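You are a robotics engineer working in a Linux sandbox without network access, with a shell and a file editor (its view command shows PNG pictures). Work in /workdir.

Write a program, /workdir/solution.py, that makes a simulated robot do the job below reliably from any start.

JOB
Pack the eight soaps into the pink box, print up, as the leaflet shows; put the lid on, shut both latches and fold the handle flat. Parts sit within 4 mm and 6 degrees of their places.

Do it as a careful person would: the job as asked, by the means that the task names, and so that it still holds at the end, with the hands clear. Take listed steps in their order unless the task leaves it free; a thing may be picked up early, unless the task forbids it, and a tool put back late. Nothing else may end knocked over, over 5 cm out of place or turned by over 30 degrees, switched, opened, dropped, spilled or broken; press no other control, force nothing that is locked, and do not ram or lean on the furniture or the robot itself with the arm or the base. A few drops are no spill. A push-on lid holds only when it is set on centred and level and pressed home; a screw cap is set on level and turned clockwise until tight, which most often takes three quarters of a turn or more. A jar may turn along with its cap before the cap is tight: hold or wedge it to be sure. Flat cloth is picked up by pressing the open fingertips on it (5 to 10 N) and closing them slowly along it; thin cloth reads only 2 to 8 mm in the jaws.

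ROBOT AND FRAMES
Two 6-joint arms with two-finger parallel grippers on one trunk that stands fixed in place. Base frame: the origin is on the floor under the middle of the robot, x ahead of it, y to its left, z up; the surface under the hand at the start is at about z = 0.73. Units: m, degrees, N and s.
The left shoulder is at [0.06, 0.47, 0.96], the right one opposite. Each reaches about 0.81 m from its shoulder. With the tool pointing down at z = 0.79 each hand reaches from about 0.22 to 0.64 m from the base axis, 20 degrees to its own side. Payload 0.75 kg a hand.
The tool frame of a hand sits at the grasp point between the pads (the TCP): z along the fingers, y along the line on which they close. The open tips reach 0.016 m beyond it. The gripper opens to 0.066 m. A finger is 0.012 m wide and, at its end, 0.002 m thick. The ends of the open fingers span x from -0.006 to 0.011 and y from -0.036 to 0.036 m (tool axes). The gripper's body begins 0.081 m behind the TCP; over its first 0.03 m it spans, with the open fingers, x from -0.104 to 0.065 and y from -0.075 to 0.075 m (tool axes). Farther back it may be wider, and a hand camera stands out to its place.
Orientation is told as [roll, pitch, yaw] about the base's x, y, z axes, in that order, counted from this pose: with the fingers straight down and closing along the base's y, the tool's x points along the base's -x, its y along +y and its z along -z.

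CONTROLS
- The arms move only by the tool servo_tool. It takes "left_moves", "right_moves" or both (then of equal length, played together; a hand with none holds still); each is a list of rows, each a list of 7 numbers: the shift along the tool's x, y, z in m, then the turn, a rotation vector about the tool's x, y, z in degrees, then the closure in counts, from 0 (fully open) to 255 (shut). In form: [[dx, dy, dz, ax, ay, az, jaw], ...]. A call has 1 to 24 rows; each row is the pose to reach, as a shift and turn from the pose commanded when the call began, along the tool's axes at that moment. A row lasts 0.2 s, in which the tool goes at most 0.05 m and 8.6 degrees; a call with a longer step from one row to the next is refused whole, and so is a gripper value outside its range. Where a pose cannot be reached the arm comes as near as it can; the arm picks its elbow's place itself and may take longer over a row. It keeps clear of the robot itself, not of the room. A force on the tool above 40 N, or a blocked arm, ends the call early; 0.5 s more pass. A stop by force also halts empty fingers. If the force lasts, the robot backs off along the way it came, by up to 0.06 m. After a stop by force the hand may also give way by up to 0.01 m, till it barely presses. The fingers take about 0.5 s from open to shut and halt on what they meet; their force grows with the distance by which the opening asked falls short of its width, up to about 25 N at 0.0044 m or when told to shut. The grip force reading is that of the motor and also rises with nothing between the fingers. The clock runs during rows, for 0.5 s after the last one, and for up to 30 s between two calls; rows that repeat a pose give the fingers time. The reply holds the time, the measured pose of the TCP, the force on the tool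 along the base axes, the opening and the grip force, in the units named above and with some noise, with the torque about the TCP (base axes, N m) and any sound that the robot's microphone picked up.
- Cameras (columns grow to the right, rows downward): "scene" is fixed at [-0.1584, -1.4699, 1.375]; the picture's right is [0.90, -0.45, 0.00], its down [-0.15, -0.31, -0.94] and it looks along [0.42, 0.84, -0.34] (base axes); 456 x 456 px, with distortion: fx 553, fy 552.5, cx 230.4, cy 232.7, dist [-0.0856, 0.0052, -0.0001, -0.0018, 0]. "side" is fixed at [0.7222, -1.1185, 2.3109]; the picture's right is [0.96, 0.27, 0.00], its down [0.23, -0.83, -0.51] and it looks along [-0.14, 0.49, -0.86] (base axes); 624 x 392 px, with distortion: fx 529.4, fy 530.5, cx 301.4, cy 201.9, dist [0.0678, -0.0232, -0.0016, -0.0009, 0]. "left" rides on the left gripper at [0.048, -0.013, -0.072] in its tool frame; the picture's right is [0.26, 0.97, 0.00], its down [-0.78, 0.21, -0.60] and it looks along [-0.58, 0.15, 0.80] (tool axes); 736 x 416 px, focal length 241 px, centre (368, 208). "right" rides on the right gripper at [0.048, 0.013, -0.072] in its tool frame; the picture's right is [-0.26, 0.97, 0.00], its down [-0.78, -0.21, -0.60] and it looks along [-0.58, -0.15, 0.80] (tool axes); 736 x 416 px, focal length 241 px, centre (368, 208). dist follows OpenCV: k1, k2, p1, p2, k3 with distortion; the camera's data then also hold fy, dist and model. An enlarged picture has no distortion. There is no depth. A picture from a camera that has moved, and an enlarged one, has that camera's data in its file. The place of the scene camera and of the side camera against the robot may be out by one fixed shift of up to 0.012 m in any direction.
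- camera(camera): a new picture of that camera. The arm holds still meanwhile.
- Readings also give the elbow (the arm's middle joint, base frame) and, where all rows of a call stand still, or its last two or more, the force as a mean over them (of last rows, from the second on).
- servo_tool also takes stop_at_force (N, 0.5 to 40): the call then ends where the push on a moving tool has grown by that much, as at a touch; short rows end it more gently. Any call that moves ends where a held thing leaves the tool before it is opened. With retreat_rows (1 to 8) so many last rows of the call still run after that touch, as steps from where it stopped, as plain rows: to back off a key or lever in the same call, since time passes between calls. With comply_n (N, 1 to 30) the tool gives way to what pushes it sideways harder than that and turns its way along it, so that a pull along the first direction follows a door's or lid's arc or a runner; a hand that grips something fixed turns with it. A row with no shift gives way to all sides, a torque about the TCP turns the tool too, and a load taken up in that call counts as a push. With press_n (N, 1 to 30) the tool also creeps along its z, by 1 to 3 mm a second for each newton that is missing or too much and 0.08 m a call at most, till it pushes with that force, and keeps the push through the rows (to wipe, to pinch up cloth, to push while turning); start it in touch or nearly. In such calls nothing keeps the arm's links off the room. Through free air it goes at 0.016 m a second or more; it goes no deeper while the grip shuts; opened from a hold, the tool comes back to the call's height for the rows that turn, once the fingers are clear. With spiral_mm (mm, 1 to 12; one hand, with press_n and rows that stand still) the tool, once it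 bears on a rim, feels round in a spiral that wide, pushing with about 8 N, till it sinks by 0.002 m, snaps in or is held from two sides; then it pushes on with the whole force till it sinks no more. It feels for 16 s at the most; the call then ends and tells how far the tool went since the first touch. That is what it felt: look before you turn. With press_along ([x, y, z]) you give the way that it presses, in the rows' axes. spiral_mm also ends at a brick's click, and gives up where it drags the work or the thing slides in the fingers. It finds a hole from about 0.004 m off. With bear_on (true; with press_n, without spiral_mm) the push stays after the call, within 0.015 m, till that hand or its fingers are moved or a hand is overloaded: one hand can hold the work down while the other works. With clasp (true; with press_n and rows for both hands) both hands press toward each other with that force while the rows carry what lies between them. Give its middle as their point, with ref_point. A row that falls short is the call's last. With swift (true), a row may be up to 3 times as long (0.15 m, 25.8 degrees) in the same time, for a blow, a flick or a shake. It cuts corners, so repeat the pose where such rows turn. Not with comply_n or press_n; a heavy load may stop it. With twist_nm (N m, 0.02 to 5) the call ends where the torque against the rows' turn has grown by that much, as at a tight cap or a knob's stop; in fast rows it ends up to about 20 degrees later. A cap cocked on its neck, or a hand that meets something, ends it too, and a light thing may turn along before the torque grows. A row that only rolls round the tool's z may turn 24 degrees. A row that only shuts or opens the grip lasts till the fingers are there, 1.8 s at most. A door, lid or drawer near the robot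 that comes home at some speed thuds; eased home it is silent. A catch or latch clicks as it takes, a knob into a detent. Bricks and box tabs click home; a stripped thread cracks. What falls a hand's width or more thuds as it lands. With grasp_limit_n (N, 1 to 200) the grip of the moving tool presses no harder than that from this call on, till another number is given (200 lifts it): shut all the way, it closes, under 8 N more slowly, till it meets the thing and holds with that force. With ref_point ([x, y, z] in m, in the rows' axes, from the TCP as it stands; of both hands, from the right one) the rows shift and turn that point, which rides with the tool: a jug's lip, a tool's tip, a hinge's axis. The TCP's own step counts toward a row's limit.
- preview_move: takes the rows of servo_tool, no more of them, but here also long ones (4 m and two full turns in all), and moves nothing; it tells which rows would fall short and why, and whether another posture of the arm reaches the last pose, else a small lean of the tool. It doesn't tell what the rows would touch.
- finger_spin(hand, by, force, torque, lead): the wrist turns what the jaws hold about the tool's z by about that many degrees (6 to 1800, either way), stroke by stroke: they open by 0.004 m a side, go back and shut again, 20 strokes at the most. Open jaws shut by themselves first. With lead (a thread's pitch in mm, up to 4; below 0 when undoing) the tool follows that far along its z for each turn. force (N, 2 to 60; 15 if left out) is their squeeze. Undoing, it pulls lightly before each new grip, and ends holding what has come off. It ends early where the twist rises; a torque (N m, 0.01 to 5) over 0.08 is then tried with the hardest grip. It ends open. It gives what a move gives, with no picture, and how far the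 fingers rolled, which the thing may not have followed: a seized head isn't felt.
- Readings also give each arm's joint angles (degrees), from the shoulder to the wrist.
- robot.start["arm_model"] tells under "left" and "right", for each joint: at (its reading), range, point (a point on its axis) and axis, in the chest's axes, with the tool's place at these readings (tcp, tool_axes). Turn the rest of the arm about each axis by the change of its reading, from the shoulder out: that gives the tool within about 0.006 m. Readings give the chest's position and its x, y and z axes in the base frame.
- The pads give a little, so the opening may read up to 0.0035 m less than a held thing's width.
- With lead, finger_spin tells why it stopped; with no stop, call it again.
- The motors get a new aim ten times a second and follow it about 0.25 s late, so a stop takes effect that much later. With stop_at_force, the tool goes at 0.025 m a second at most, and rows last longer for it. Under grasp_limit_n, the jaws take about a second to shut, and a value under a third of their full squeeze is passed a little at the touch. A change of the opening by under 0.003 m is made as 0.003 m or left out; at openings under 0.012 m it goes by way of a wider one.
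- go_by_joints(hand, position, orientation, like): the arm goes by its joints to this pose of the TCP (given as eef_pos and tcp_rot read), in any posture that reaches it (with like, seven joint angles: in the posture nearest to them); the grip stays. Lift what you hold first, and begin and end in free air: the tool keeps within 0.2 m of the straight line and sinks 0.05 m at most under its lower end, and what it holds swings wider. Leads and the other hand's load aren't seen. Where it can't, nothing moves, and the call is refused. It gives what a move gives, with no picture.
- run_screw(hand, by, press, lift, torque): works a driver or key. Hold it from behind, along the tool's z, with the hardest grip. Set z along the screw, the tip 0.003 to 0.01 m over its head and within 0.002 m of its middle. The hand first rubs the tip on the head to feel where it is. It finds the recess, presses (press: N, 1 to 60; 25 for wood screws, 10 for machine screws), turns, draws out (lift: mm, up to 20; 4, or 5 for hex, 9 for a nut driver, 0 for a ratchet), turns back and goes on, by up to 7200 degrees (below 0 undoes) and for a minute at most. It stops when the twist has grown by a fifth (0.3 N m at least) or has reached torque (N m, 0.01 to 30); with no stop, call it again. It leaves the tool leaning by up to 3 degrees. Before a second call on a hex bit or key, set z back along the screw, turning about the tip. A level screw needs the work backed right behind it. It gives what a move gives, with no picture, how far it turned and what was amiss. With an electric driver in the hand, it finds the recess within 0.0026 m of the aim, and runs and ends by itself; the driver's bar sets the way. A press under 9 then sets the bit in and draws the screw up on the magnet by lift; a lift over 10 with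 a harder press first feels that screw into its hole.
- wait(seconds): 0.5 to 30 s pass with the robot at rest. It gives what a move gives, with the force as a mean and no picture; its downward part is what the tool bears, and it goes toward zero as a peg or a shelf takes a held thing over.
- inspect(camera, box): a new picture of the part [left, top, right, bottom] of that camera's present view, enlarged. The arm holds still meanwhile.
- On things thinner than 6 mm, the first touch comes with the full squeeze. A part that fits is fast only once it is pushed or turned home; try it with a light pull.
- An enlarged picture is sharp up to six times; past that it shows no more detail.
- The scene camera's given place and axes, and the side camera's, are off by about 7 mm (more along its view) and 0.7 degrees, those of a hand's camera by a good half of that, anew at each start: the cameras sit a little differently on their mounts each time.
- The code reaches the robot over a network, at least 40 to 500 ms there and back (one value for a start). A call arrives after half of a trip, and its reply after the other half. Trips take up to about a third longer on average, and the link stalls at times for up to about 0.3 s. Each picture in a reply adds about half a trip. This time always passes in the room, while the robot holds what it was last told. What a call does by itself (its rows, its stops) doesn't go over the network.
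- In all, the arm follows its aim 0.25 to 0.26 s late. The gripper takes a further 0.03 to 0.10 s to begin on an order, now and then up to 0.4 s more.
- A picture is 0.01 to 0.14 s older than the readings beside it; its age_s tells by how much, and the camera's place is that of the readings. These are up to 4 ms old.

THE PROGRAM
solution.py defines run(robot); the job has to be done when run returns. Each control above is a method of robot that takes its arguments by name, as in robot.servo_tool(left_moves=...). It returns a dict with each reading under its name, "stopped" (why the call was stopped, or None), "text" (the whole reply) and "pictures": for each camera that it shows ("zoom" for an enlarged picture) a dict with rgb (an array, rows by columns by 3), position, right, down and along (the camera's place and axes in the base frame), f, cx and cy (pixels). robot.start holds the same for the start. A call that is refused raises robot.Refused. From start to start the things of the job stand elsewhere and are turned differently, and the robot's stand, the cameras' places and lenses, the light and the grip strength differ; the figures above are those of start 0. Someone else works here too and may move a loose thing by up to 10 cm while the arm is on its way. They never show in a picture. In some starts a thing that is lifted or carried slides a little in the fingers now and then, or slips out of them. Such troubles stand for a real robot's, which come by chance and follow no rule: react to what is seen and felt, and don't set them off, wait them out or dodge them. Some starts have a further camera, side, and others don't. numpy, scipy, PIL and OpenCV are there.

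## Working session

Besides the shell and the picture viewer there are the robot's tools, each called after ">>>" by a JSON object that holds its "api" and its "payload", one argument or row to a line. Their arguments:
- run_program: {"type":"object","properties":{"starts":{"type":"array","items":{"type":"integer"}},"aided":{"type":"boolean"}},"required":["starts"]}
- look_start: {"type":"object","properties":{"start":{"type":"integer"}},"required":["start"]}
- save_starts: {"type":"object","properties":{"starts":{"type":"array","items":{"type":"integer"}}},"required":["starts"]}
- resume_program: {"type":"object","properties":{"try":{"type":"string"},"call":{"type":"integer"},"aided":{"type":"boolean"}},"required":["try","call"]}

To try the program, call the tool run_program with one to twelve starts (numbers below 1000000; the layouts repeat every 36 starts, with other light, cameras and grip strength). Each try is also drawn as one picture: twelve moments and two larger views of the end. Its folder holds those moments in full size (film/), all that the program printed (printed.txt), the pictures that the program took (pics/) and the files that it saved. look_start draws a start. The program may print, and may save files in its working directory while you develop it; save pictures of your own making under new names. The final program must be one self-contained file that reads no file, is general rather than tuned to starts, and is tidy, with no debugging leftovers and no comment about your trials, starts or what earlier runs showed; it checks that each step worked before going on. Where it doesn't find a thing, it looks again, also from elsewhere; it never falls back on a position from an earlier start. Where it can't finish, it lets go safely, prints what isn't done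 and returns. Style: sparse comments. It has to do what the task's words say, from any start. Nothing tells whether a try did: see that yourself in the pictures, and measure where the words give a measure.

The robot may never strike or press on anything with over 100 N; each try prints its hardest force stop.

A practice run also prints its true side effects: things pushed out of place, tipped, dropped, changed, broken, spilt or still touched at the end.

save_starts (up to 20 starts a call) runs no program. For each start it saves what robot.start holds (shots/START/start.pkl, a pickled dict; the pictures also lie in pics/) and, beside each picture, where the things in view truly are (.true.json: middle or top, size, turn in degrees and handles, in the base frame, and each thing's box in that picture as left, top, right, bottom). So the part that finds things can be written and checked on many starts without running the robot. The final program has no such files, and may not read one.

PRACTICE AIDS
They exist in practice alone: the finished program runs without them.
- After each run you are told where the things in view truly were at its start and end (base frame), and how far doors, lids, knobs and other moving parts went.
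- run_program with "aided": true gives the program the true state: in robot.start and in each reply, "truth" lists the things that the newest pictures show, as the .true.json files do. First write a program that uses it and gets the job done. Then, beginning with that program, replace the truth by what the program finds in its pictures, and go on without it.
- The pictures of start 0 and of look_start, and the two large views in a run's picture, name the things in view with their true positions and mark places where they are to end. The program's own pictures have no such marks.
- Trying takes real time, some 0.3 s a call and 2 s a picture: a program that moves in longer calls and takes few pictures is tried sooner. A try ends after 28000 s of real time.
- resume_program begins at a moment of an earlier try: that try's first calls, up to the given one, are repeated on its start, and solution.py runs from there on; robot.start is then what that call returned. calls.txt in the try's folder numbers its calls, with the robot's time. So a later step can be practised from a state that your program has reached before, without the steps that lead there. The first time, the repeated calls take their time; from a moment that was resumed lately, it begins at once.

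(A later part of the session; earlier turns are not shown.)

```bash
cd /workdir; cat dev/src/c_world.py dev/src/d_room.py dev/src/e_arm.py
```

```text
# ---------------------------------------------------------------- where things and hands truly are

# An arm's errors: joint offsets, sag under gravity, the tool's and the shoulder's seat, and a
# part that wanders with the posture.
ERROR_SPREAD = np.r_[1.5, 2, 2, 3, 3, 3.5, 0.15, 0.3, 1.5, 1.5,
                     spread(0.003, 1), spread(0.004, 0.4), spread(0.0007, 0.15)]
ERRORS = len(ERROR_SPREAD)


def true_tool(hand, q, error, load):
    bent = q + error[..., :6]
    bent[..., 1:5] += error[..., 6:10] * (gravity_torques(hand, q, load) + [10, -4, 0, 0])
    seat = pose(SHOULDER[hand]) @ from_twist(error[..., 16:22]) @ pose(-SHOULDER[hand])
    return seat @ forward(hand, bent) @ from_twist(error[..., 10:16] + error[..., 22:])


class Thing:
    def __init__(self, kind, slots):
        self.kind, self.name, self.slots = kind, NAMES[kind], slots
        self.z = self.table_z = TABLE + (SOAP[kind][2] if kind in SOAP else 0)
        self.lean = self.slot = None
        self.found = self.known = self.packed = False


class Estimate:
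    """A Kalman filter over both arms' errors and the place (x, y, yaw) of each thing."""

    def __init__(self):
        self.x, self.P = np.zeros(2 * ERRORS), np.diag(np.tile(ERROR_SPREAD, 2) ** 2)
        self.slots = {hand: np.arange(ERRORS) + i * ERRORS for i, hand in enumerate(HANDS)}
        self.last_joints = {hand: np.zeros(6) for hand in HANDS}

    def new_thing(self, kind):
        self.x, self.P = np.pad(self.x, (0, 3)), np.pad(self.P, (0, 3))
        return Thing(kind, np.arange(len(self.x) - 3, len(self.x)))

    def put(self, thing, T, z=None, doubt=(0.1, 0.1, 30)):
        self.x[thing.slots] = T[0, 3], T[1, 3], yaw_of(T)
        self.P[thing.slots] = self.P[:, thing.slots] = 0
        self.loosen(thing, doubt)
        thing.z, thing.lean = z or thing.z, None

    def loosen(self, thing, doubt):
        self.P[thing.slots, thing.slots] += np.square(doubt)

    def pose(self, thing):
        level = flat(*self.x[thing.slots], thing.z)
        return level if thing.lean is None else level @ thing.lean

    def tool(self, hand, q, load):
        return true_tool(hand, q, self.x[self.slots[hand]], load)

    def joints(self, hand, T, load):
        """The joint readings at which the tool truly is at T."""
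        aim = T
        for _ in range(4):
            q = joints(hand, aim)
            q[..., 2] = np.maximum(q[..., 2], 1)
            aim = forward(hand, q) @ inv(self.tool(hand, q, load)) @ T
        return joints(hand, aim)

    def follow(self, hand, q):
        kept = np.exp(-norm((q - self.last_joints[hand]) / [40, 40, 40, 80, 80, 120]))
        slots = self.slots[hand][-6:]
        self.x[slots] *= kept
        self.P[slots] *= kept
        self.P[:, slots] *= kept
        self.P[slots, slots] += (1 - kept ** 2) * ERROR_SPREAD[-6:] ** 2
        self.last_joints[hand] = q

    def doubt_arm(self, hand, doubt):
        slots = self.slots[hand][-6:]
        self.P[slots, slots] += doubt ** 2

    def update(self, thing, view, sighting, limit=35):
        """Takes in a sighting; False if it doesn't fit the thing lying level where it was."""
        slots = np.r_[self.slots[view.hand], thing.slots]
        carry = adjoint(sighting.T)
        noise = (np.linalg.inv(sighting.information + np.diag(spread(0.1, 30) ** -2))
                 + carry * spread(0.0004, 0.4 if thing.kind in SOAP else 0.1) ** 2 @ carry.T)
        x, step = self.x, 1e-5
        for _ in range(4):
            trial = x[slots] + step * np.eye(len(slots) + 1)[:, 1:]
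            camera = true_tool(view.hand, view.q, trial[:, :ERRORS], view.load) @ view.mount
            miss = to_twist(sighting.T @ inv(flat(*trial[:, ERRORS:].T, thing.z)) @ camera)
            H = (miss[0] - miss[1:]).T / step
            news = miss[0] + H @ (x - self.x)[slots]
            shared = self.P[:, slots] @ H.T
            trust = np.linalg.inv(H @ shared[slots] + noise)
            x = self.x + shared @ trust @ news
        self.surprise = news @ trust @ news  # DEBUG
        if news @ trust @ news > limit:
            return False
        self.x, self.P = x, self.P - shared @ trust @ shared.T
        self.P = (self.P + self.P.T) / 2
        return True


# ---------------------------------------------------------------- clearances

# Each thing as upright prisms: half length, half width, corner radius, bottom, top.
PRISMS = {kind: [(length / 2 + 0.004, width / 2, 0.002, -height, 0)] for kind, (length, width, height) in SOAP.items()}
PRISMS['lid'] = [(*LID_OUT, 0, 0.021), (0.161, 0.038, 0, 0, 0.018), (0.058, 0.005, 0, 0, 0.057)]
PRISMS['box'] = [(0.123, 0.073, 0.026, 0, 0.048), (0.134, 0.083, 0.032, 0.055, 0.13), (*RIM_OUT, 0.132, BOX_HEIGHT),
                 (0.165, 0.046, 0, 0.095, 0.14)]
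PRISMS['leaflet'] = [(0.08, 0.215, 0, 0, 0.3)]
LEANING = turn('y', 27) @ shift(0.08)


def prism_points(a, b, r, bottom, top):
    ring = outline_points((a, b, r), 0, int(2 * a / 0.03) + 2, int(2 * b / 0.03) + 2, 2 if r > 0.01 else 1)[0]
    inner = grid(*(np.linspace(-c, c, int(2 * c / 0.05) + 2)[1:-1] for c in (a, b)), [bottom])
    return np.vstack([ring + [0, 0, bottom], ring + [0, 0, top], inner])


BODY = {kind: np.vstack([prism_points(*prism) for prism in prisms]) for kind, prisms in PRISMS.items()}
# With what the box overhangs, and the room that the lid needs to be lifted.
SPACE = {**BODY, 'box': np.vstack([BODY['box'], BODY['box'][BODY['box'][:, 2] > 0.135] * [1, 1, 0.1]]),
         'lid': np.vstack([BODY['lid'], prism_points(0.161, 0.038, 0, 0.1, 0.135), prism_points(*LID_OUT, 0.1, 0.135)])}


def gripper_points(gap):
    # Lower edges of the finger rail and of the two cameras: x, y and height over the tips.
    edges = (((-0.018, 0.02, 0.09), (-0.018, 0.075, 0.09), 5), ((0.018, 0.02, 0.09), (0.018, 0.075, 0.09), 5),
             ((0.018, 0.075, 0.115), (-0.018, 0.075, 0.115), 2), ((0.05, 0.016, 0.089), (0.065, 0.016, 0.101), 2),
             ((0.065, 0.016, 0.115), (0.065, 0.016, 0.13), 2), ((-0.102, 0.022, 0.111), (-0.06, 0.022, 0.131), 5),
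             ((-0.111, 0.022, 0.132), (-0.09, 0.022, 0.155), 2), ((0.032, 0.025, 0.14), (0.032, 0.025, 0.26), 4),
             ((-0.032, 0.025, 0.16), (-0.032, 0.025, 0.26), 3))
    body = np.vstack([np.linspace(*edge) for edge in edges]) * [1, 1, -1] + [0, 0, TIP[2, 3]]
    half = np.vstack([finger_points(gap), body])
    return np.vstack([half, half * [1, -1, 1]])


def gaps(layout, points):
    """The least distance of each cloud of points to each thing of a layout {thing: pose}."""
    result = []
    for thing, T in layout.items():
        local = apply(inv(T), points)
        least = 1.0
        for *outline, bottom, top in PRISMS[thing.kind]:
            out = outline_distance(local, np.array(outline))
            over = np.maximum(bottom - local[..., 2], local[..., 2] - top)
            distance = np.hypot(np.maximum(out, 0), np.maximum(over, 0)) + np.minimum(np.maximum(out, over), 0)
            least = np.minimum(least, distance.min(-1))
        result.append(least)
    return np.stack(result, -1)


def body_gap(hand, q, points):
    """The least distance of the tool's points to the two steps round the robot's base that it keeps out of."""
    x, _, z = np.moveaxis(apply(forward(hand, q), points), -1, 0)
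    return np.minimum(np.maximum(x - 0.17, z - 0.84), np.maximum(x - 0.15, z - 0.92)).min(-1)


def wall_gap(points):
    """The least distance to the walls of each cloud of points that reaches into the box, in the box's frame."""
    height = np.minimum(points[..., 2:] / BOX_HEIGHT, 1)
    inside = -outline_distance(points, FOOT_IN + height * (RIM_IN - FOOT_IN))
    over = points[..., 2] - BOX_HEIGHT
    return np.where((inside > 0) & (over > 0), np.hypot(inside, over), np.maximum(inside, over)).min(-1)


def without(layout, *things):
    return {thing: T for thing, T in layout.items() if thing not in things}


def grip_pose(tilt, offset=0.0, depth=0.014):
    """The tool in a thing's frame: tips this far along x and under the top, pointing toward x by tilt."""
    return shift(offset, 0, -depth) @ turn('y', -tilt) @ DOWN @ inv(TIP)


# ---------------------------------------------------------------- moving an arm

# How far each joint's command has to lead it, going up and going down, and how much that varies.
LEAD = np.array([[0.2, 1.6, 0.5, 0.1, 0.2, 0.4], [-0.2, -0.6, -0.4, -0.5, -0.3, -0.1]])
LEAD_RANGE = np.array([1.1, 1.5, 1.3, 1.5, 1.0, 1.3])


class Setback(Exception):
    """A step didn't work, or found things changed."""


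def camera_mount(hand):
    side = 1 if hand == 'right' else -1
    axes = [[-0.256 * side, 0.9667, 0], [-0.7758, -0.2054 * side, -0.5966], [-0.5768, -0.1528 * side, 0.8025]]
    return pose((0.0483, 0.0129 * side, -0.0722), Rotation.from_matrix(np.transpose(axes)).as_matrix())


def camera_place(picture):
    return pose(picture['position'], np.c_[picture['right'], picture['down'], picture['along']])


class Arm:
    def __init__(self, robot, hand, estimate):
        self.robot, self.hand, self.estimate = robot, hand, estimate
        self.mount, self.balance = camera_mount(hand), 1.0
        self.held, self.grasp, self.opening, self.clicked = None, None, OPEN, False
        self.lead, self.adrift = LEAD.copy(), False
        self.read(robot.start)
        self.command, self.learnt_at, self.given_mount = self.q, self.q, camera_mount(hand)
        self.given_mount[:, 3] = (inv(forward(hand, self.q)) @ camera_place(robot.start['pictures'][hand]))[:, 3]

    @property
    def load(self):
        return MASS[self.held.kind] if self.held else 0.0

    @property
    def tool(self):
        return self.estimate.tool(self.hand, self.q, self.load)

    @property
    def pressed(self):
        return norm(self.force) > 15

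    def joints_for(self, T):
        return self.estimate.joints(self.hand, T, self.load)

    def points(self):
        own = gripper_points(self.gap)
        return np.vstack([own, apply(self.grasp, BODY[self.held.kind])]) if self.held else own

    def room(self, T, layout):
        """The least distance of the hand at T to the things and to the robot's body."""
        return min(gaps(layout, apply(T, self.points())).min(), body_gap(self.hand, self.joints_for(T), self.points()))

    def read(self, reply):
        R = Rotation.from_euler('xyz', reply[self.hand + '_tcp_rot'], degrees=True).as_matrix()
        self.q = joints(self.hand, pose(reply[self.hand + '_eef_pos'], R @ DOWN[:3, :3]))
        self.gap, self.posture = reply[self.hand + '_finger_gap'], reply[self.hand + '_joint angles']
        self.force = np.array(reply[self.hand + '_contact_force'])
        self.clicked |= 'click' in reply.get('text', '')
        self.adrift |= 'out of reach' in reply.get('text', '')

    def play(self, commands, **options):
        """Runs through these commanded joint angles, one a row."""
        jaw = float(np.clip(255 * (1 - self.opening / OPEN), 0, 255))
        for first in range(0, len(commands), 24):
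            part = np.array(commands[first:first + 24])
            steps = to_twist(inv(forward(self.hand, self.command)) @ forward(self.hand, part)) / spread(1, 1)
            reply = self.robot.servo_tool(**{self.hand + '_moves': [[*map(float, s), jaw] for s in steps]}, **options)
            self.read(reply)
            self.command = part[-1]
            if reply['stopped'] or np.abs(self.command - self.q).max() > 25:
                self.command, self.adrift = self.q, True
                raise Setback(f'the {self.hand} arm was stopped')

    def take_bearings(self):
        """Rows count from the commanded pose, which is no longer known once a row has fallen short or stopped."""
        T = forward(self.hand, self.q)
        angles = Rotation.from_matrix((T @ DOWN)[:3, :3]).as_euler('xyz', degrees=True)
        self.command, self.adrift = self.q, False
        self.read(self.robot.go_by_joints(hand=self.hand, position=T[:3, 3].tolist(), orientation=angles.tolist(),
                                          like=list(self.posture)))

    def rows(self, corners, step, dwell=False):
        """Rows through these joint angles that ease in and out of each."""
        rows, corners = [], np.clip(corners, JOINT_LOW + [0, 1, 0, 0, 0, 0], JOINT_HIGH + 2)
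        for a, b in zip([self.command, *corners], corners):
            for n in itertools.count(1):
                parts = np.linspace(0, 1, n + 1)
                way = a + np.outer(0.3 * parts + 0.35 * (1 - np.cos(np.pi * parts)), b - a)
                T = forward(self.hand, way)
                moves = to_twist(inv(T[:-1]) @ T[1:])
                if norm(moves[:, :3]).max() < step and norm(moves[:, 3:]).max() < min(8, 250 * step) * DEG:
                    break
            rows += list(way[1:]) + [b] * dwell
        return rows + [b] * (not dwell)

    def go(self, way, step=0.02, learn=True, dwell=False):
        """Moves through these joint readings, leading each joint by what its friction takes."""
        way, commands = [self.q, *way], [self.command]
        for a, b in zip(way, way[1:]):
            lead = np.where(np.abs(b - a) > 0.06, np.where(b > a, *self.lead), commands[-1] - b)
            commands.append(b + lead)
        self.play(self.rows(commands[1:], step, dwell))
        if learn and not (self.pressed or self.adrift):
            change = way[-1] - way[-2]
            correction = 0.8 * (self.command - self.q - np.where(change > 0, *self.lead))
            used = np.array([change > 0.06, change < -0.06])
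            # Far from where they were learnt, both leads of a joint are off alike.
            self.lead += correction * (used | (used.any(0) & (np.abs(self.q - self.learnt_at).max() > 12)))
            self.lead, self.learnt_at = np.clip(self.lead, LEAD - LEAD_RANGE, LEAD + LEAD_RANGE), self.q

    def press(self, T, force):
        """Moves to a pose on a surface, bearing down on it with this force."""
        q = self.joints_for(T)
        extra = force * bearing_down(self.hand, q)
        rising = np.where(np.abs(q - self.q) > 1, q > self.q, extra > 0)
        self.play(self.rows([q + extra + np.where(rising, *self.lead)], 0.01))

    def line(self, *targets, step=0.02, learn=False):
        """Moves straight to each of these true poses in turn."""
        way = []
        for a, b in zip([self.tool, *targets], targets):
            count = int(norm(a[:3, 3] - b[:3, 3]) / 0.04) + 1
            way += list(self.joints_for(between(a, b, np.arange(1, count + 1) / count)))
        if joint_margin(np.array(way)).min() < -3:
            raise Setback(f'the {self.hand} arm cannot reach')
        self.go(way, step, learn)

    def miss(self, T, point=TIP):
        """How far this point of the tool is from where it would be at T, in base axes."""
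        return (self.tool @ point)[:3, 3] - (T @ point)[:3, 3]

    def settle(self, T, point=TIP, across=0.0008, upright=0.003, tries=6):
        """Brings a point of the tool onto its place; the other joints make up for the sticky shoulder."""
        for _ in range(tries):
            miss, turned = self.miss(T, point), norm(to_twist(inv(T) @ self.tool)[3:]) / DEG
            if norm(miss[:2]) < across and abs(miss[2]) < upright and turned < 1.2:
                return True
            if self.pressed:
                break
            wanted = self.joints_for(T)
            at = self.estimate.tool(self.hand, wanted + np.eye(7)[:, 1:] * 0.01, self.load) @ point
            J = np.c_[at[1:, :3, 3] - at[0, :3, 3], to_twist(inv(at[0]) @ at[1:])[:, 3:]].T / 0.01
            J /= np.array([across, across, upright, *[1.2 * DEG] * 3])[:, None]
            error, best = self.q - wanted, None
            for free in itertools.product((False, True), repeat=6):
                free, left = np.array(free), error.copy()
                if free.any():
                    left[free] = -np.linalg.lstsq(J[:, free], J[:, ~free] @ error[~free], rcond=None)[0]
                scatter = norm(J.T) * [0.05, 0.25, 0.12, 0.15, 0.12, 0.15] * free
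                cost = norm(J @ left) ** 2 + norm(scatter) ** 2
                if best is None or cost < best[0]:
                    best = cost, wanted + left
            if np.abs(best[1] - self.q).max() <= 0.06:
                break
            self.go([best[1]])
        return norm(self.miss(T, point)[:2]) < 2 * across

    def raised(self, q, height):
        """The posture with the tool that much higher, drawn in as far as the arm's length demands."""
        T = forward(self.hand, q)
        wrist = T[:3, 3] - HAND * T[:3, 2] - SHOULDER[self.hand]
        height = min(height, 0.5 - wrist[2])
        if height <= 0:
            return q
        beyond = max(norm(wrist[:2]) - np.sqrt(0.595 ** 2 - (wrist[2] + height) ** 2), 0)
        return np.clip(joints(self.hand, shift(*-beyond * unit(wrist[:2]), height) @ T), JOINT_LOW, JOINT_HIGH)

    def travel(self, T, layout):
        """Goes to T by the lowest way that clears the things of the layout."""
        goal, points, best = self.joints_for(T), self.points(), None
        if joint_margin(goal) < -3:
            raise Setback(f'the {self.hand} arm cannot reach')
        for up, down in sorted(itertools.product((0, 0.03, 0.06, 0.1, 0.14, 0.19, 0.25), repeat=2), key=sum):
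            corners = [self.q, self.raised(self.q, up), self.raised(goal, down), goal]
            way = np.vstack([np.linspace(a, b, int(np.abs(b - a).max() / 2.5) + 2) for a, b in zip(corners, corners[1:])])
            tools = self.estimate.tool(self.hand, way, self.load)
            clouds = apply(tools, points)
            room = np.c_[gaps(layout, clouds), clouds[..., 2].min(1) - TABLE, body_gap(self.hand, way, points)]
            need = 0.025
            for end in (0, -1):
                away = norm(clouds - clouds[end])[:, ::8].max(1) - np.abs(tools[:, 2, 3] - tools[end, 2, 3])
                need = np.minimum(need, room[end] - 0.002 + 0.3 * np.maximum(away - 0.03, 0)[:, None])
            slack = (room - need).min()
            if best is None or slack > best[0]:
                best = slack, [b for a, b in zip(corners, corners[1:]) if b is not a]
            if slack >= 0:
                break
        if best[0] < -0.02:
            raise Setback(f'the {self.hand} arm finds no clear way')
        if self.adrift:
            self.take_bearings()
        self.go(best[1], 0.03 if self.held else 0.045, dwell=True)

    def fingers(self, opening, **options):
        self.opening = opening
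        self.play([self.command] * 3, **options)

    def picture(self):
        for _ in range(3):
            before = self.tool
            picture = self.robot.camera(camera=self.hand)['pictures'][self.hand]
            self.q = joints(self.hand, camera_place(picture) @ inv(self.given_mount))
            if (np.abs(to_twist(inv(before) @ self.tool)) < spread(0.0007, 0.2)).all():
                break
        view = View(picture, self.balance)
        view.hand, view.q, view.load, view.mount = self.hand, self.q, self.load, self.mount
        self.estimate.follow(self.hand, self.q)
        return view
```

```bash
cd /workdir; cat dev/src/f_plan.py
```

```text
# ---------------------------------------------------------------- making room and bringing things into reach

HOVER = shift(0, 0, 0.045)
WORK_Y = (-0.86, 0.4)
EFFORT = {'red': 3, 'green': 3, 'cream': 3, 'lid': 4, 'box': 7, 'leaflet': np.inf}
ELBOW_ROOM = {'box': 0.018, 'lid': 0.008, 'leaflet': 0.01, **dict.fromkeys(SOAP, 0.003)}


class Hold:
    """A way to take hold of a thing: to carry it, to drag it by its top, or to slide it by its rim."""

    def __init__(self, how, hand, grip, cost, opening=OPEN, last_grip=None):
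        self.how, self.hand, self.grip, self.cost, self.opening = how, hand, grip, cost, opening
        self.points, self.last_grip = gripper_points(opening), grip if last_grip is None else last_grip

    def grips(self, count):
        return between(self.grip, self.last_grip, np.linspace(0, 1, count))


class Move:
    def __init__(self, thing, hold, goal, cost, blockers, volume):
        self.thing, self.hold, self.goal, self.cost = thing, hold, goal, cost
        self.blockers, self.volume = blockers, volume


def either_way(how, hands, grips, opening=OPEN):
    return [Hold(how, hand, turn('z', flip) @ grip, cost, opening)
            for hand in hands for grip, cost in grips for flip in (0, 180)]


SOAP_HOLDS = either_way('carry', HANDS, [(grip_pose(tilt, offset, 0.017), 1 + tilt / 60 - 20 * offset)
                                         for tilt, offset in ((0, 0), (15, 0), (30, 0), (40, -0.012))])
LID_HOLDS = either_way('carry', ['right'], [(shift(z=0.055) @ grip_pose(tilt, 0, 0.016), 1 + tilt / 30)
                                            for tilt in (0, 12, 25)], 0.04)
BOX_HOLDS = either_way('slide', ['right'], [(shift(x, y, BOX_HEIGHT) @ grip_pose(tilt, 0, 0.014), 1 + tilt / 40 + 5 * abs(x))
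                                            for x in (-0.06, 0, 0.06) for y in (-0.09, 0.09) for tilt in (0, 20)], 0.045)


# Lean, how far toward the near end, roll and turn aside. Leaning by over 42 degrees, the tips need their broad side.
DRAG_STYLES = [(*style, aside) for style in ((-15, 0, 0), (15, 0, 0), (30, 0, 0), (37, 0.025, 0), (41, 0.06, 0), (48, 0.06, 90))
               for aside in (0, -25, 25, -50, 50) if abs(aside) < 50 or style[0] < 0]


def drag_holds(T):
    """Fingertips on a soap's top. For a far one they lean and take its near end, then straighten on the way."""
    holds = []
    for hand, (tilt, nearer, roll, aside) in itertools.product(HANDS, DRAG_STYLES):
        away = unit(apply(inv(T), [SHOULDER[hand]])[0] * [-1, -1, 0])
        heading = turn('z', np.arctan2(away[1], away[0]) / DEG + aside)
        spot = shift(np.clip(-nearer * away[0], -0.028, 0.028)) @ heading
        first, last = spot @ turn('y', -np.array([tilt, min(tilt, 22)])) @ DOWN @ turn('z', roll) @ inv(TIP)
        holds.append(Hold('drag', hand, first, 2.5 + (abs(tilt) + roll / 2) / 60 + abs(aside) / 100, 0 if roll else 0.02, last))
    return holds


class Planner:
    def __init__(self, estimate, layout, front, failures=(), bold=False):
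        self.estimate, self.layout, self.front, self.failures, self.bold = estimate, layout, front, failures, bold

    def holds(self, thing):
        if thing.kind in SOAP:
            return SOAP_HOLDS + drag_holds(self.layout[thing])
        return LID_HOLDS if thing.kind == 'lid' else BOX_HOLDS

    def reach_cost(self, hold, tools):
        """For each row of tool poses: nothing if well within reach, endless if not all are reached."""
        cost = np.full(len(tools), np.inf)
        near = (joints(hold.hand, tools)[..., 2] > -6).all(1)
        if near.any():
            q = self.estimate.joints(hold.hand, tools[near], 0.2)
            margin = np.min([joint_margin(q) - 2, q[..., 1] - (13 if hold.how == 'drag' else 10), q[..., 2] - 15,
                             1000 * body_gap(hold.hand, q, hold.points) - 5], (0, 2))
            smooth = (np.ptp(q[..., 3:], axis=1) < 170).all(1) | (tools.shape[1] < 3)
            cost[near] = np.where((margin > -2.5 * self.bold) & smooth, 0.5 * ramp(-margin, -15, 0), np.inf)
        for T in self.failures:
            cost += 1.5 * (norm(tools[:, 0] - T).max(1) < 0.2) * (norm(tools[:, 0, :3, 3] - T[:3, 3]) < 0.015)
        return cost

    def holding(self, hold, ways, others):
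        """Cost and things in the way of the gripper, for each row of the thing's poses."""
        tools = ways @ hold.grips(ways.shape[1])
        if hold.how == 'carry':
            tools = np.concatenate([tools, HOVER @ tools], 1)
        cost = self.reach_cost(hold, tools)
        fine, blocked = np.isfinite(cost), np.zeros((len(ways), len(others)), bool)
        if fine.any():
            points = apply(tools[fine, :ways.shape[1]], hold.points).reshape(fine.sum(), -1, 3)
            room = gaps(others, points)
            blocked[fine] = room < [ELBOW_ROOM[thing.kind] / (1 + self.bold) for thing in others]
            cost[fine] += 0.5 * ramp(-room.min(1), -0.015, 0)
        return cost, blocked

    def gripping(self, places, holds, others, fixed=()):
        """Cost of, things in the way of, and choice of the best of these holds at each place."""
        costs, blocks = zip(*(self.holding(hold, places[:, None], others) for hold in holds))
        costs = np.array(costs) + np.array([[hold.cost] for hold in holds])
        best = (costs + self.effort(np.array(blocks), others, fixed)).argmin(0)
        each = np.arange(len(places))
        return costs[best, each], np.array(blocks)[best, each], best

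    @staticmethod
    def effort(blocked, others, fixed):
        return np.where(blocked, [np.inf if thing in fixed else EFFORT[thing.kind] for thing in others], 0).sum(-1)

    def places(self, thing, xs, ys, yaws):
        places = flat(*grid(xs, ys, yaws).T, thing.table_z)
        a, b = PRISMS[thing.kind][0][:2]
        feet = apply(places, grid([-a, a], [-b, b], [0]) * 0.75)
        return places[(feet[..., 0].min(1) > self.front) & (feet[..., 1].min(1) > WORK_Y[0])
                      & (feet[..., 1].max(1) < WORK_Y[1])]

    def moves(self, thing, holds, goals, cost=0.0, blocked=False, fixed=()):
        """The best moves to any of these goals, one for each set of things in the way."""
        here, others, body = self.layout[thing], without(self.layout, thing), SPACE[thing.kind]
        if not len(goals):
            return []
        room = gaps(others, apply(goals, body))
        cost = cost + 0.6 * ramp(-room.min(1), -0.03, -0.01) + norm(goals[:, :2, 3] - here[:2, 3])
        blocked = blocked | (room < 0.01)
        usable = np.isfinite(cost + self.effort(blocked, others, fixed))
        goals, cost, blocked, found, swept = goals[usable], cost[usable], blocked[usable], {}, None
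        for hold in holds if len(goals) else []:
            start_cost, start_blocked = self.holding(hold, here[None, None], others)
            if not np.isfinite(start_cost + self.effort(start_blocked, others, fixed))[0]:
                continue
            if hold.how == 'carry':
                ways, in_way = goals[:, None], blocked | start_blocked
            else:
                if swept is None:
                    swept = np.stack([between(here, goal, np.linspace(0, 1, 9)) for goal in goals])
                    room = np.min([gaps(others, apply(swept[:, i], body)) for i in range(1, 9)], 0)
                    brushed = room < np.minimum(0.008, gaps(others, apply(here, body)) - 0.001)
                ways, in_way = swept[:, ::2], blocked | brushed
            way_cost, way_blocked = self.holding(hold, ways, others)
            in_way = in_way | way_blocked
            total = cost + hold.cost + start_cost + way_cost + self.effort(in_way, others, fixed)
            if hold.how == 'drag':
                total += np.where(np.abs(wrap(yaw_of(goals) - yaw_of(here))) < 1, 0, np.inf)
            for i in np.argsort(total)[:60]:
                blockers = tuple(itertools.compress(others, in_way[i]))
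                if total[i] < (found[blockers].cost if blockers in found else np.inf):
                    way = np.stack([here, goals[i]]) if hold.how == 'carry' else swept[i]
                    volume = np.concatenate([apply(way @ hold.grips(len(way)), hold.points), apply(way, body)], 1)
                    found[blockers] = Move(thing, hold, goals[i], total[i], blockers, volume.reshape(-1, 3))
        return sorted(found.values(), key=lambda move: move.cost)

    def nearby(self, thing):
        x, y, yaw = *self.layout[thing][:2, 3], yaw_of(self.layout[thing])
        steps = np.array([-0.2, -0.16, -0.125, -0.095, -0.07, -0.045, -0.02, 0, 0.02, 0.045, 0.07, 0.1, 0.14, 0.2])
        if thing.kind in SOAP:
            return self.places(thing, x + steps[:-3], y + steps, [yaw])
        return self.places(thing, x + steps[1:-2:2], y + steps[1::2], yaw + np.array([0, -25, 25, -60, 60]))

    def clearing(self, thing, pending=()):
        """Moves that take a thing out of the way of the pending moves, to where it can be taken again."""
        goals, others = self.nearby(thing), without(self.layout, thing)
        if thing.kind in SOAP:
            spread_out = self.places(thing, np.arange(0.27, 0.6, 0.04), np.arange(-0.75, 0.4, 0.04), [0, 90])
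            goals = np.concatenate([goals, spread_out])
        for move in (move for move in pending if move.thing is not thing):
            volume = move.volume[move.volume[:, 2] < thing.table_z + PRISMS[thing.kind][-1][-1] + 0.03]
            volume = np.unique(np.round(volume / 0.008), axis=0) * 0.008
            if len(goals) and len(volume):
                goals = goals[gaps({thing: np.eye(4)}, apply(inv(goals), volume))[:, 0] > 0.018]
        if not len(goals):
            return []
        later = {**others, **{move.thing: move.goal for move in pending if move.thing.kind == 'box'}}
        fixed = [move.thing for move in pending if move.thing.kind != 'box' or len(pending) > 1]
        if thing.kind == 'box':
            return self.moves(thing, BOX_HOLDS, goals, fixed=fixed)
        cost, blocked, _ = self.gripping(goals, SOAP_HOLDS if thing.kind in SOAP else LID_HOLDS, later, fixed)
        cost += self.effort(blocked, later, fixed + [other for other in later if other.kind == 'box'])
        return self.moves(thing, self.holds(thing), goals, cost - 1, fixed=fixed)

    def first_step(self, moves, pending=()):
        """The best of these moves if its way is free, else a move that helps to free it."""
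        for move in moves[:4 if not pending else 2]:
            if not move.blockers:
                return move
            for blocker in move.blockers if len(pending) < 3 else ():
                step = self.first_step(self.clearing(blocker, (*pending, move)), (*pending, move))
                if step:
                    return step
        return None

    def taking(self, thing, holds, fixed):
        """The move, without a goal, of picking a thing up where it lies."""
        here, others = self.layout[thing], without(self.layout, thing)
        cost, blocked, choice = self.gripping(here[None], holds, others, fixed)
        cost, hold = (cost + self.effort(blocked, others, fixed))[0] - 1, holds[choice[0]]
        blockers = tuple(itertools.compress(others, blocked[0]))
        return [Move(thing, hold, None, cost, blockers, apply(here @ hold.grip, hold.points))] if cost < np.inf else []

    def toward_pick(self, soaps, holds, fixed):
        """The next move toward picking up one of these soaps with one of these holds."""
        moves = [move for soap in soaps for move in self.taking(soap, holds, fixed)]
        if all(move.blockers for move in moves):
            for soap in soaps:
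                others = without(self.layout, soap)
                goals = np.concatenate([self.nearby(soap), self.places(
                    soap, np.arange(0.27, 0.47, 0.02), np.arange(-0.12, 0.13, 0.02), np.arange(0, 360, 30))])
                cost, blocked, _ = self.gripping(goals, holds, others, fixed)
                moves += self.moves(soap, self.holds(soap), goals, cost - 1, blocked, fixed)
                if not self.taking(soap, SOAP_HOLDS, list(others)):
                    for move in self.clearing(soap):
                        move.cost += 1.5
                        moves += [move] if move.hold.how == 'drag' and not set(move.blockers) & set(fixed) else []
        return self.first_step(sorted(moves, key=lambda move: move.cost))

    def stranded(self, soap, box, place):
        """Whether the box, standing at this place, would keep both arms from a soap."""
        fixed = {thing: T for thing, T in self.layout.items() if thing is soap or thing.kind == 'leaflet'}
        then, now = (Planner(self.estimate, {**fixed, box: T}, self.front, (), self.bold)
                     for T in (place, self.layout[box]))
        if then.taking(soap, SOAP_HOLDS, [box]):
            return False
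        return bool(now.taking(soap, SOAP_HOLDS, [box])) or all(move.blockers for move in then.clearing(soap))

    def toward_box_place(self, box, goals, cost):
        """The next move toward having the box at the best of these places."""
        moves = self.moves(box, BOX_HOLDS, goals, cost)[:4]
        for move in moves:
            stranded = tuple(thing for thing in self.layout if thing.kind in SOAP and thing not in move.blockers
                             and self.stranded(thing, box, move.goal))
            move.blockers, move.cost = stranded + move.blockers, move.cost + 5 * len(stranded)
        return self.first_step(sorted(moves, key=lambda move: move.cost))
```

```bash
cd /workdir; cat dev/src/g_look.py
```

```text
# ---------------------------------------------------------------- looking

EDGES = {'box': box_edges, 'lid': lid_edges, 'closed': closed_edges}
# What a thing looks like from above: its colour, its half sizes and their height in its frame.
TOPS = {'box': ('box', RIM_OUT[:2], 0.14), 'lid': ('lid', LID_OUT[:2], 0.013), 'closed': ('lid', LID_OUT[:2], 0.152),
        **{kind: (kind, size[:2] / 2, 0) for kind, size in SOAP.items()}}
FACE = {kind: grid(np.linspace(-0.42, 0.42, 6) * size[0], np.linspace(-0.4, 0.4, 3) * size[1], [0])
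        for kind, size in SOAP.items()}
FACE['box'], FACE['lid'] = outline_points(RIM_OUT, BOX_HEIGHT, 5, 3, 1)[0], outline_points(LID_OUT, 0.013, 5, 3, 1)[0]
LEAST_PART = {'box': 0.2, 'lid': 0.4, 'red': 0.4, 'green': 0.4, 'cream': 0.4}
CLEAR_RAY = (0, -0.47, 1)
PARKED = {'left': flat(0.3, 0.42, -10, 1.04) @ DOWN, 'right': flat(0.3, -0.55, 0, 1.04) @ DOWN}
SQUARE = {'left': [-15, -35], 'right': [15, 35]}
LOOKOUTS = (('left', 0.27, 0.22), ('left', 0.42, 0.2), ('left', 0.58, 0.2), ('right', 0.3, -0.15), ('right', 0.47, -0.1),
            ('right', 0.64, -0.2), ('right', 0.6, -0.6), ('right', 0.45, -0.65), ('right', 0.3, -0.62))


class Scene:
    """The things on the table and the means to keep track of them."""

    def __init__(self, robot):
        self.robot, self.estimate = robot, Estimate()
        self.arms = {hand: Arm(robot, hand, self.estimate) for hand in HANDS}
        self.box, self.lid, self.leaflet = map(self.estimate.new_thing, ('box', 'lid', 'leaflet'))
        self.soaps = [self.estimate.new_thing(kind) for kind in ['red'] * 4 + ['green', 'cream'] * 2]
        self.things, self.pose = [self.box, self.lid, *self.soaps], self.estimate.pose
        self.front, self.busy, self.patches = 1.0, None, []
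        self.surveyed = self.box_in_sight = False

    def held(self):
        return [arm.held for arm in self.arms.values() if arm.held]

    def loose(self):
        return [thing for thing in self.things if thing not in self.held() and not thing.packed]

    def over_box(self, point):
        return outline_distance(apply(inv(self.pose(self.box)), [point]), RIM_IN)[0] < 0

    def layout(self, *leave_out):
        layout = {thing: self.pose(thing) for thing in self.loose() if thing.found}
        if self.lid.packed:
            layout[self.lid] = up(LID_SEAT) @ self.pose(self.box)
        layout[self.leaflet] = (self.pose(self.leaflet) if self.leaflet.found else flat(0.6, 0.16, 0)) @ LEANING
        return without(layout, *leave_out)

    def shape(self, thing):
        return 'closed' if thing is self.box and self.lid.packed else thing.kind

    def take(self, hand):
        """The arm to work with, once the other is out of its way."""
        if self.busy != hand:
            other = self.arms['left' if hand == 'right' else 'right']
            other.travel(PARKED[other.hand], self.layout())
        self.busy = hand
        return self.arms[hand]

    def viewpoint(self, arm, point, distance, yaws=None, tilts=(-10, 3, 15, 28, 40), ray=CLEAR_RAY):
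        away = point - SHOULDER[arm.hand]
        yaws = np.arctan2(away[1], away[0]) / DEG + np.array([0, 25, -25]) if yaws is None else yaws
        for more, tilt, yaw in itertools.product((0, 0.05, 0.1, 0.16), tilts, yaws):
            T = turn('z', yaw) @ turn('y', -tilt) @ DOWN
            T[:3, 3] = point - apply(T @ arm.mount, [unit(np.array(ray)) * (distance + more)])[0]
            q = arm.joints_for(T)
            if min(joint_margin(q), q[2] - 15) > 2 and arm.room(T, self.layout()) > 0.02:
                return T
        raise Setback(f'the {arm.hand} arm has no place to look from')

    def look_at(self, arm, point, distance, *choices):
        arm.travel(self.viewpoint(arm, np.asarray(point), distance, *choices), self.layout())
        return self.observe(arm)

    def calibrate(self, arm, point):
        """Finds the camera's seat from the fingers in its picture, and its white balance from the table."""
        arm.travel(self.viewpoint(arm, np.array(point), 0.38), self.layout())
        fits, nominal = [], camera_mount(arm.hand)
        for opening in (0.042, OPEN, 0.05, 0.034, OPEN):
            arm.fingers(opening)
            view = arm.picture()
            sighting = see_fingers(view, nominal, arm.gap)
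            if sighting and sighting.match > 0.7:
                fits.append(to_twist(inv(sighting.T @ nominal)))
            agreeing = [fit for fit in fits if norm((fit - fits[-1])[:3]) < 0.001]
            if len(agreeing) > 1 and opening == OPEN:
                arm.mount = nominal @ from_twist(np.mean(agreeing, 0))
                view.hide_fingers(arm.mount, arm.gap)
                colours, seen = view.rectify(view.rgb, inv(arm.tool @ arm.mount) @ flat(0.52, -0.22, 0), (125, 45), 0.01)
                colours = colours[seen > 0] + 1
                grey = np.median(colours / colours.mean(1, keepdims=True), 0)
                arm.balance = arm.balance / grey
                return
        raise Setback(f'the {arm.hand} camera does not show its fingers clearly')

    def camera(self, view):
        return self.estimate.tool(view.hand, view.q, view.load) @ view.mount

    def visible(self, view, thing):
        """The part of a thing's upper face that this picture should show well."""
        camera, points = self.camera(view), apply(self.pose(thing), FACE[thing.kind])
        local, rays = apply(inv(camera), points), camera[:3, 3] - points
        shown = ((sample(view.free, view.project(local)) > 0.99) & (local[:, 2] > 0.02)
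                 & (unit(rays)[:, 2] > (0.55 if thing.kind in SOAP else 0.42)) & (norm(rays) < (0.5 if thing.kind in SOAP else 0.65)))
        if thing.packed:
            above = [other for other in self.soaps if other.packed and other.known and other.z > thing.z + 0.02
                     and norm((self.pose(other) - self.pose(thing))[:2, 3]) < 0.045]
            line = points[:, None] + rays[:, None] * np.linspace(0, 1, 25)[:, None]
            shown &= (wall_gap(apply(inv(self.pose(self.box)), line)) > 0) & (not above)
        return shown.mean()

    def box_moved(self, before):
        """Moves what is packed along with the box, whose two ends look alike."""
        if (inv(before) @ self.pose(self.box))[0, 0] < 0:
            self.estimate.x[self.box.slots[2]] += 180
        for soap in self.soaps:
            if soap.packed:
                self.estimate.put(soap, self.pose(self.box) @ inv(before) @ self.pose(soap), doubt=(0.005, 0.005, 2))

    def accept(self, view, thing, sighting):
        """Takes in a sighting of a thing: where it was, level at a new place, or propped up on something."""
        estimate, before, seen = self.estimate, self.pose(thing), self.camera(view) @ sighting.T
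        if not (thing.known and thing.lean is None and estimate.update(thing, view, sighting)):
            saved = estimate.x.copy(), estimate.P.copy(), thing.lean
            estimate.put(thing, seen)
            if not estimate.update(thing, view, sighting):
                propped = 5 < tilt_of(seen) < 50 or (abs(seen[2, 3] - thing.z) > 0.012 and tilt_of(seen) < 50)
                if not (propped and thing.kind in SOAP and sighting.match > 0.75 and sighting.seen > 0.6):
                    estimate.x, estimate.P, thing.lean = saved
                    return False
                thing.lean = inv(self.pose(thing)) @ seen
            if thing is self.box:
                self.box_moved(before)
        for other in self.soaps:
            # Two soaps can't lie in one place.
            if thing.kind in SOAP and norm((self.pose(other) - self.pose(thing))[:3, 3] * [1, 1, 1.5]) < 0.036:
                other.known &= other in self.held()
        thing.found = thing.known = True
        view.sightings[thing] = sighting
        return True

    def refresh(self, view, thing):
        T = inv(self.camera(view)) @ self.pose(thing)
        if thing.kind in SOAP:
            sighting = see_soap(view, thing.kind, T) or see_soap(view, thing.kind, T, 0.026, np.arange(-24, 25, 6))
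        else:
            sighting = follow_outline(view, T, EDGES[self.shape(thing)])
            moved = sighting and norm((sighting.T - T)[:3, 3]) > 0.01
            if moved and sighting.match + sighting.seen / 2 < (0.88 if self.lid.packed else 1.03):
                return False
        return bool(sighting) and self.accept(view, thing, sighting)

    def glance(self, arm, thing, T):
        """Looks at a thing from T, and from a little aside if glare or the fingers hide it there."""
        for aside in T @ pose([(0, 0, 0), (0.03, 0, -0.04), (0.02, 0.035, -0.075), (0.02, -0.035, -0.075)]):
            room, least = (arm.room(place, self.layout()) for place in (aside, T))
            if joint_margin(arm.joints_for(aside)) > -3 and room >= min(least, 0.015):
                arm.travel(aside, self.layout())
                if abs(arm.gap - arm.opening) > 0.004 and not arm.held:
                    arm.fingers(arm.opening)
                view = self.observe(arm)
                if thing in view.sightings or self.refresh(view, thing):
                    return view
        thing.known = False
        raise Setback(f'the {thing.name} is not where it was')

    def scan(self, view, things, z):
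        """Searches a picture at this height for things of one kind that aren't where they were thought to be."""
        kind, shape, before = things[0].kind, self.shape(things[0]), self.camera(view)
        colour, half, top = TOPS[shape]
        blobs = find_blobs(view, before, colour, half, z + top, *((6, 0.012) if kind in SOAP else (2, 0.03)))
        self.patches += [(score, kind, (x, y)) for x, y, _, score in blobs if score > 0.3]
        for x, y, yaw, _ in sorted(blobs, key=lambda blob: norm(blob[:2] - before[:2, 3]) * (kind in SOAP)):
            T = inv(before) @ flat(x, y, yaw, z)
            if kind in SOAP:
                sighting = see_soap(view, kind, T, 0.014, np.add.outer([0, 180], [-12, -6, 0, 6, 12]).ravel())
            else:
                sighting = see_outline(view, T, EDGES[shape], WIDE_SEARCH)
            if not sighting or sighting.seen < 0.5 or norm(sighting.T[:3, 3]) > 0.65:
                continue
            place = (self.camera(view) @ sighting.T)[:3, 3]
            if things[0].packed and not self.over_box(place):
                continue
            away = {thing: norm((self.pose(thing)[:3, 3] - place) * [1, 1, 2 * thing.packed]) for thing in things}
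            options = ([thing for thing in things if thing.known and away[thing] < 0.045]
                       or [thing for thing in things if not thing.known])
            if options and min(options, key=away.get) not in view.sightings:
                self.accept(view, min(options, key=away.get), sighting)

    def observe(self, arm):
        """Takes a picture and brings all that it shows up to date."""
        view = arm.picture()
        view.hide_fingers(arm.mount, arm.gap)
        view.sightings, view.grasp = {}, None
        if arm.held:
            kind, T = arm.held.kind, inv(arm.mount) @ arm.grasp
            if kind in SOAP:
                sighting = see_soap(view, kind, T, 0.01) or see_soap(view, kind, T @ shift(z=-0.008), 0.03)
            else:
                sighting = see_nearest(view, T, lid_edges)
                if sighting:
                    # Only the long edges show, so the lid is taken to hang from the same spot of its handle.
                    pinch = apply(inv(arm.mount), [[TIP[0, 3], 0, 0.002]])
                    sighting.T = sighting.T @ shift((apply(inv(sighting.T), pinch) - apply(inv(T), pinch))[0, 0])
            if sighting:
                arm.grasp = view.grasp = arm.mount @ sighting.T
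            view.hide(apply(inv(arm.mount) @ arm.grasp, BODY[kind]), 5)
        self.check(view, [self.box])
        self.box_in_sight = self.box in view.sightings
        if not self.lid.packed:
            self.check(view, [soap for soap in self.soaps if soap.packed and self.box.known])
            free = view.free.copy()
            if self.box.known:
                view.hide(apply(inv(self.camera(view)) @ self.pose(self.box), BODY['box']), 2)
            self.check(view, [thing for thing in self.loose() if thing is not self.box])
            view.free = free
        return view

    def check(self, view, things):
        for thing in things:
            if thing.known:
                self.estimate.loosen(thing, (0.0001, 0.0001, 0.03))
                part = 0.5 if self.shape(thing) == 'closed' else self.visible(view, thing)
                if part > LEAST_PART[thing.kind] and not self.refresh(view, thing) and not thing.packed:
                    thing.known = part < (0.6 if thing is self.box else 0.9)
        for lost in {thing.kind: thing for thing in things if not thing.known}.values():
            for rise in (0, 0.03, -0.03) if lost.packed else (0,):
                if not lost.known:
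                    self.scan(view, [thing for thing in things if thing.kind == lost.kind], lost.z + rise)

    def find_leaflet(self, view):
        """The foot of the leaflet is where a wide bright sheet begins behind the bare table."""
        best, cell = (0.2, None), 0.005
        for yaw in np.arange(-12, 13, 2):
            T = flat(0.68, 0.16, yaw)
            bright, seen = view.rectify(colour_map(view, 'leaflet'), inv(self.camera(view)) @ T, (151, 81), cell)
            kernel = np.pad(np.ones((84, 5), np.float32), ((0, 0), (5, 0)), constant_values=-1)
            kernel = np.pad(kernel, ((6, 6), (0, 0)))
            kernel[:6, 5:] = kernel[-6:, 5:] = -1
            score = cv2.filter2D((bright - 0.5) * seen, -1, kernel / 420, borderType=cv2.BORDER_CONSTANT)
            _, top, _, (column, row) = cv2.minMaxLoc(score)
            best = max(best, (top, T @ shift((column - 40.5) * cell, (row - 75) * cell)), key=lambda item: item[0])
        if best[1] is not None and best[0] > 0.4:
            self.estimate.put(self.leaflet, best[1])
            self.leaflet.found = True

    def look_round(self, thing, place, sides=3):
        """Looks for a thing of this kind at a place from one side after the other, since glare can hide it."""
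        point = np.array([*place, thing.table_z + TOPS[self.shape(thing)][2]])
        hands = sorted(HANDS, key=lambda hand: norm(SHOULDER[hand] - point) - 0.1 * (hand == self.busy))
        missing = [other for other in self.things if other.kind == thing.kind and not other.known]
        for hand, tilts in [(hands[0], (0, 12, 25, 40)), (hands[0], (38, 25)), (hands[1], (10, 25, 40))][:sides]:
            try:
                T = self.viewpoint(self.arms[hand], point, 0.27 if thing.kind in SOAP else 0.33, None, tilts)
            except Setback:
                continue
            self.take(hand).travel(T, self.layout())
            self.observe(self.arms[hand])
            if any(other.known for other in missing):
                return

    def unexplained(self, kinds, visited):
        """Patches of colour, best first, that lie at no known thing and have not been visited."""
        known = {thing: T for thing, T in self.layout().items() if thing.known or thing is self.leaflet}
        return [(kind, place) for _, kind, place in sorted(self.patches, reverse=True)
                if kind in kinds and 0.18 < place[0] < 0.75 and all(norm(np.subtract(place, other)) > 0.06 for other in visited)
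                and gaps(known, np.array([[*place, TABLE + 0.02]])).min() > 0.012]

    def search(self, things):
        """Looks for these things where they last were, at patches of their colour, and from all round."""
        for thing in things:
            if thing.found and not thing.known:
                self.look_round(thing, self.pose(thing)[:2, 3], 1)
        lookouts, visited = list(itertools.product((False, True), LOOKOUTS)), []
        while missing := {thing.kind: thing for thing in things if not thing.known}:
            patches = self.unexplained(missing, visited)
            if patches and len(visited) < 3 + (2 * len(LOOKOUTS) - len(lookouts)) // 2:
                kind, place = patches[0]
                visited.append(place)
                self.look_round(missing[kind], place)
            elif lookouts:
                again, (hand, x, y) = lookouts.pop(0)
                self.look_at(self.take(hand), (x + 0.06 * again, y, TABLE + 0.03), 0.36, None if again else SQUARE[hand])
            else:
                raise Setback('not found: ' + ', '.join(thing.name for thing in missing.values()))
        if all(thing.known for thing in self.loose()):
            self.patches = []

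    def survey(self):
        """Finds everything; seeing things from several postures also tells the arms' errors."""
        self.calibrate(self.take('right'), (0.42, -0.27, 0.82))
        self.observe(self.arms['right'])
        self.search([self.box])
        arm = self.take('right')
        for yaw in (-25, 60):
            self.look_at(arm, self.pose(self.box)[:3, 3] + [0, 0, BOX_HEIGHT], 0.25, [yaw, 20])
        self.look_at(arm, (0.48, -0.6, TABLE), 0.4)
        arm = self.take('left')
        self.calibrate(arm, (0.42, 0.14, 0.78))
        # The soaps look alike, so the left arm takes its bearings from the box first.
        self.look_at(arm, (0.38, 0.0, TABLE + 0.03), 0.36, [-50])
        self.look_at(arm, (0.42, 0.14, 0.78), 0.38)
        self.look_at(arm, (0.27, 0.22, TABLE + 0.03), 0.36, SQUARE['left'])
        for point, yaws in (((0.58, 0.18), [-15, 0]), ((0.66, 0.1), [-25])):
            if not self.leaflet.found:
                self.find_leaflet(self.look_at(arm, (*point, TABLE + 0.03), 0.36, yaws))
        self.search(self.loose())
        self.front = min(apply(self.pose(thing), prism_points(*PRISMS[thing.kind][0]))[:, 0].min() for thing in self.loose())
        self.surveyed = True
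```

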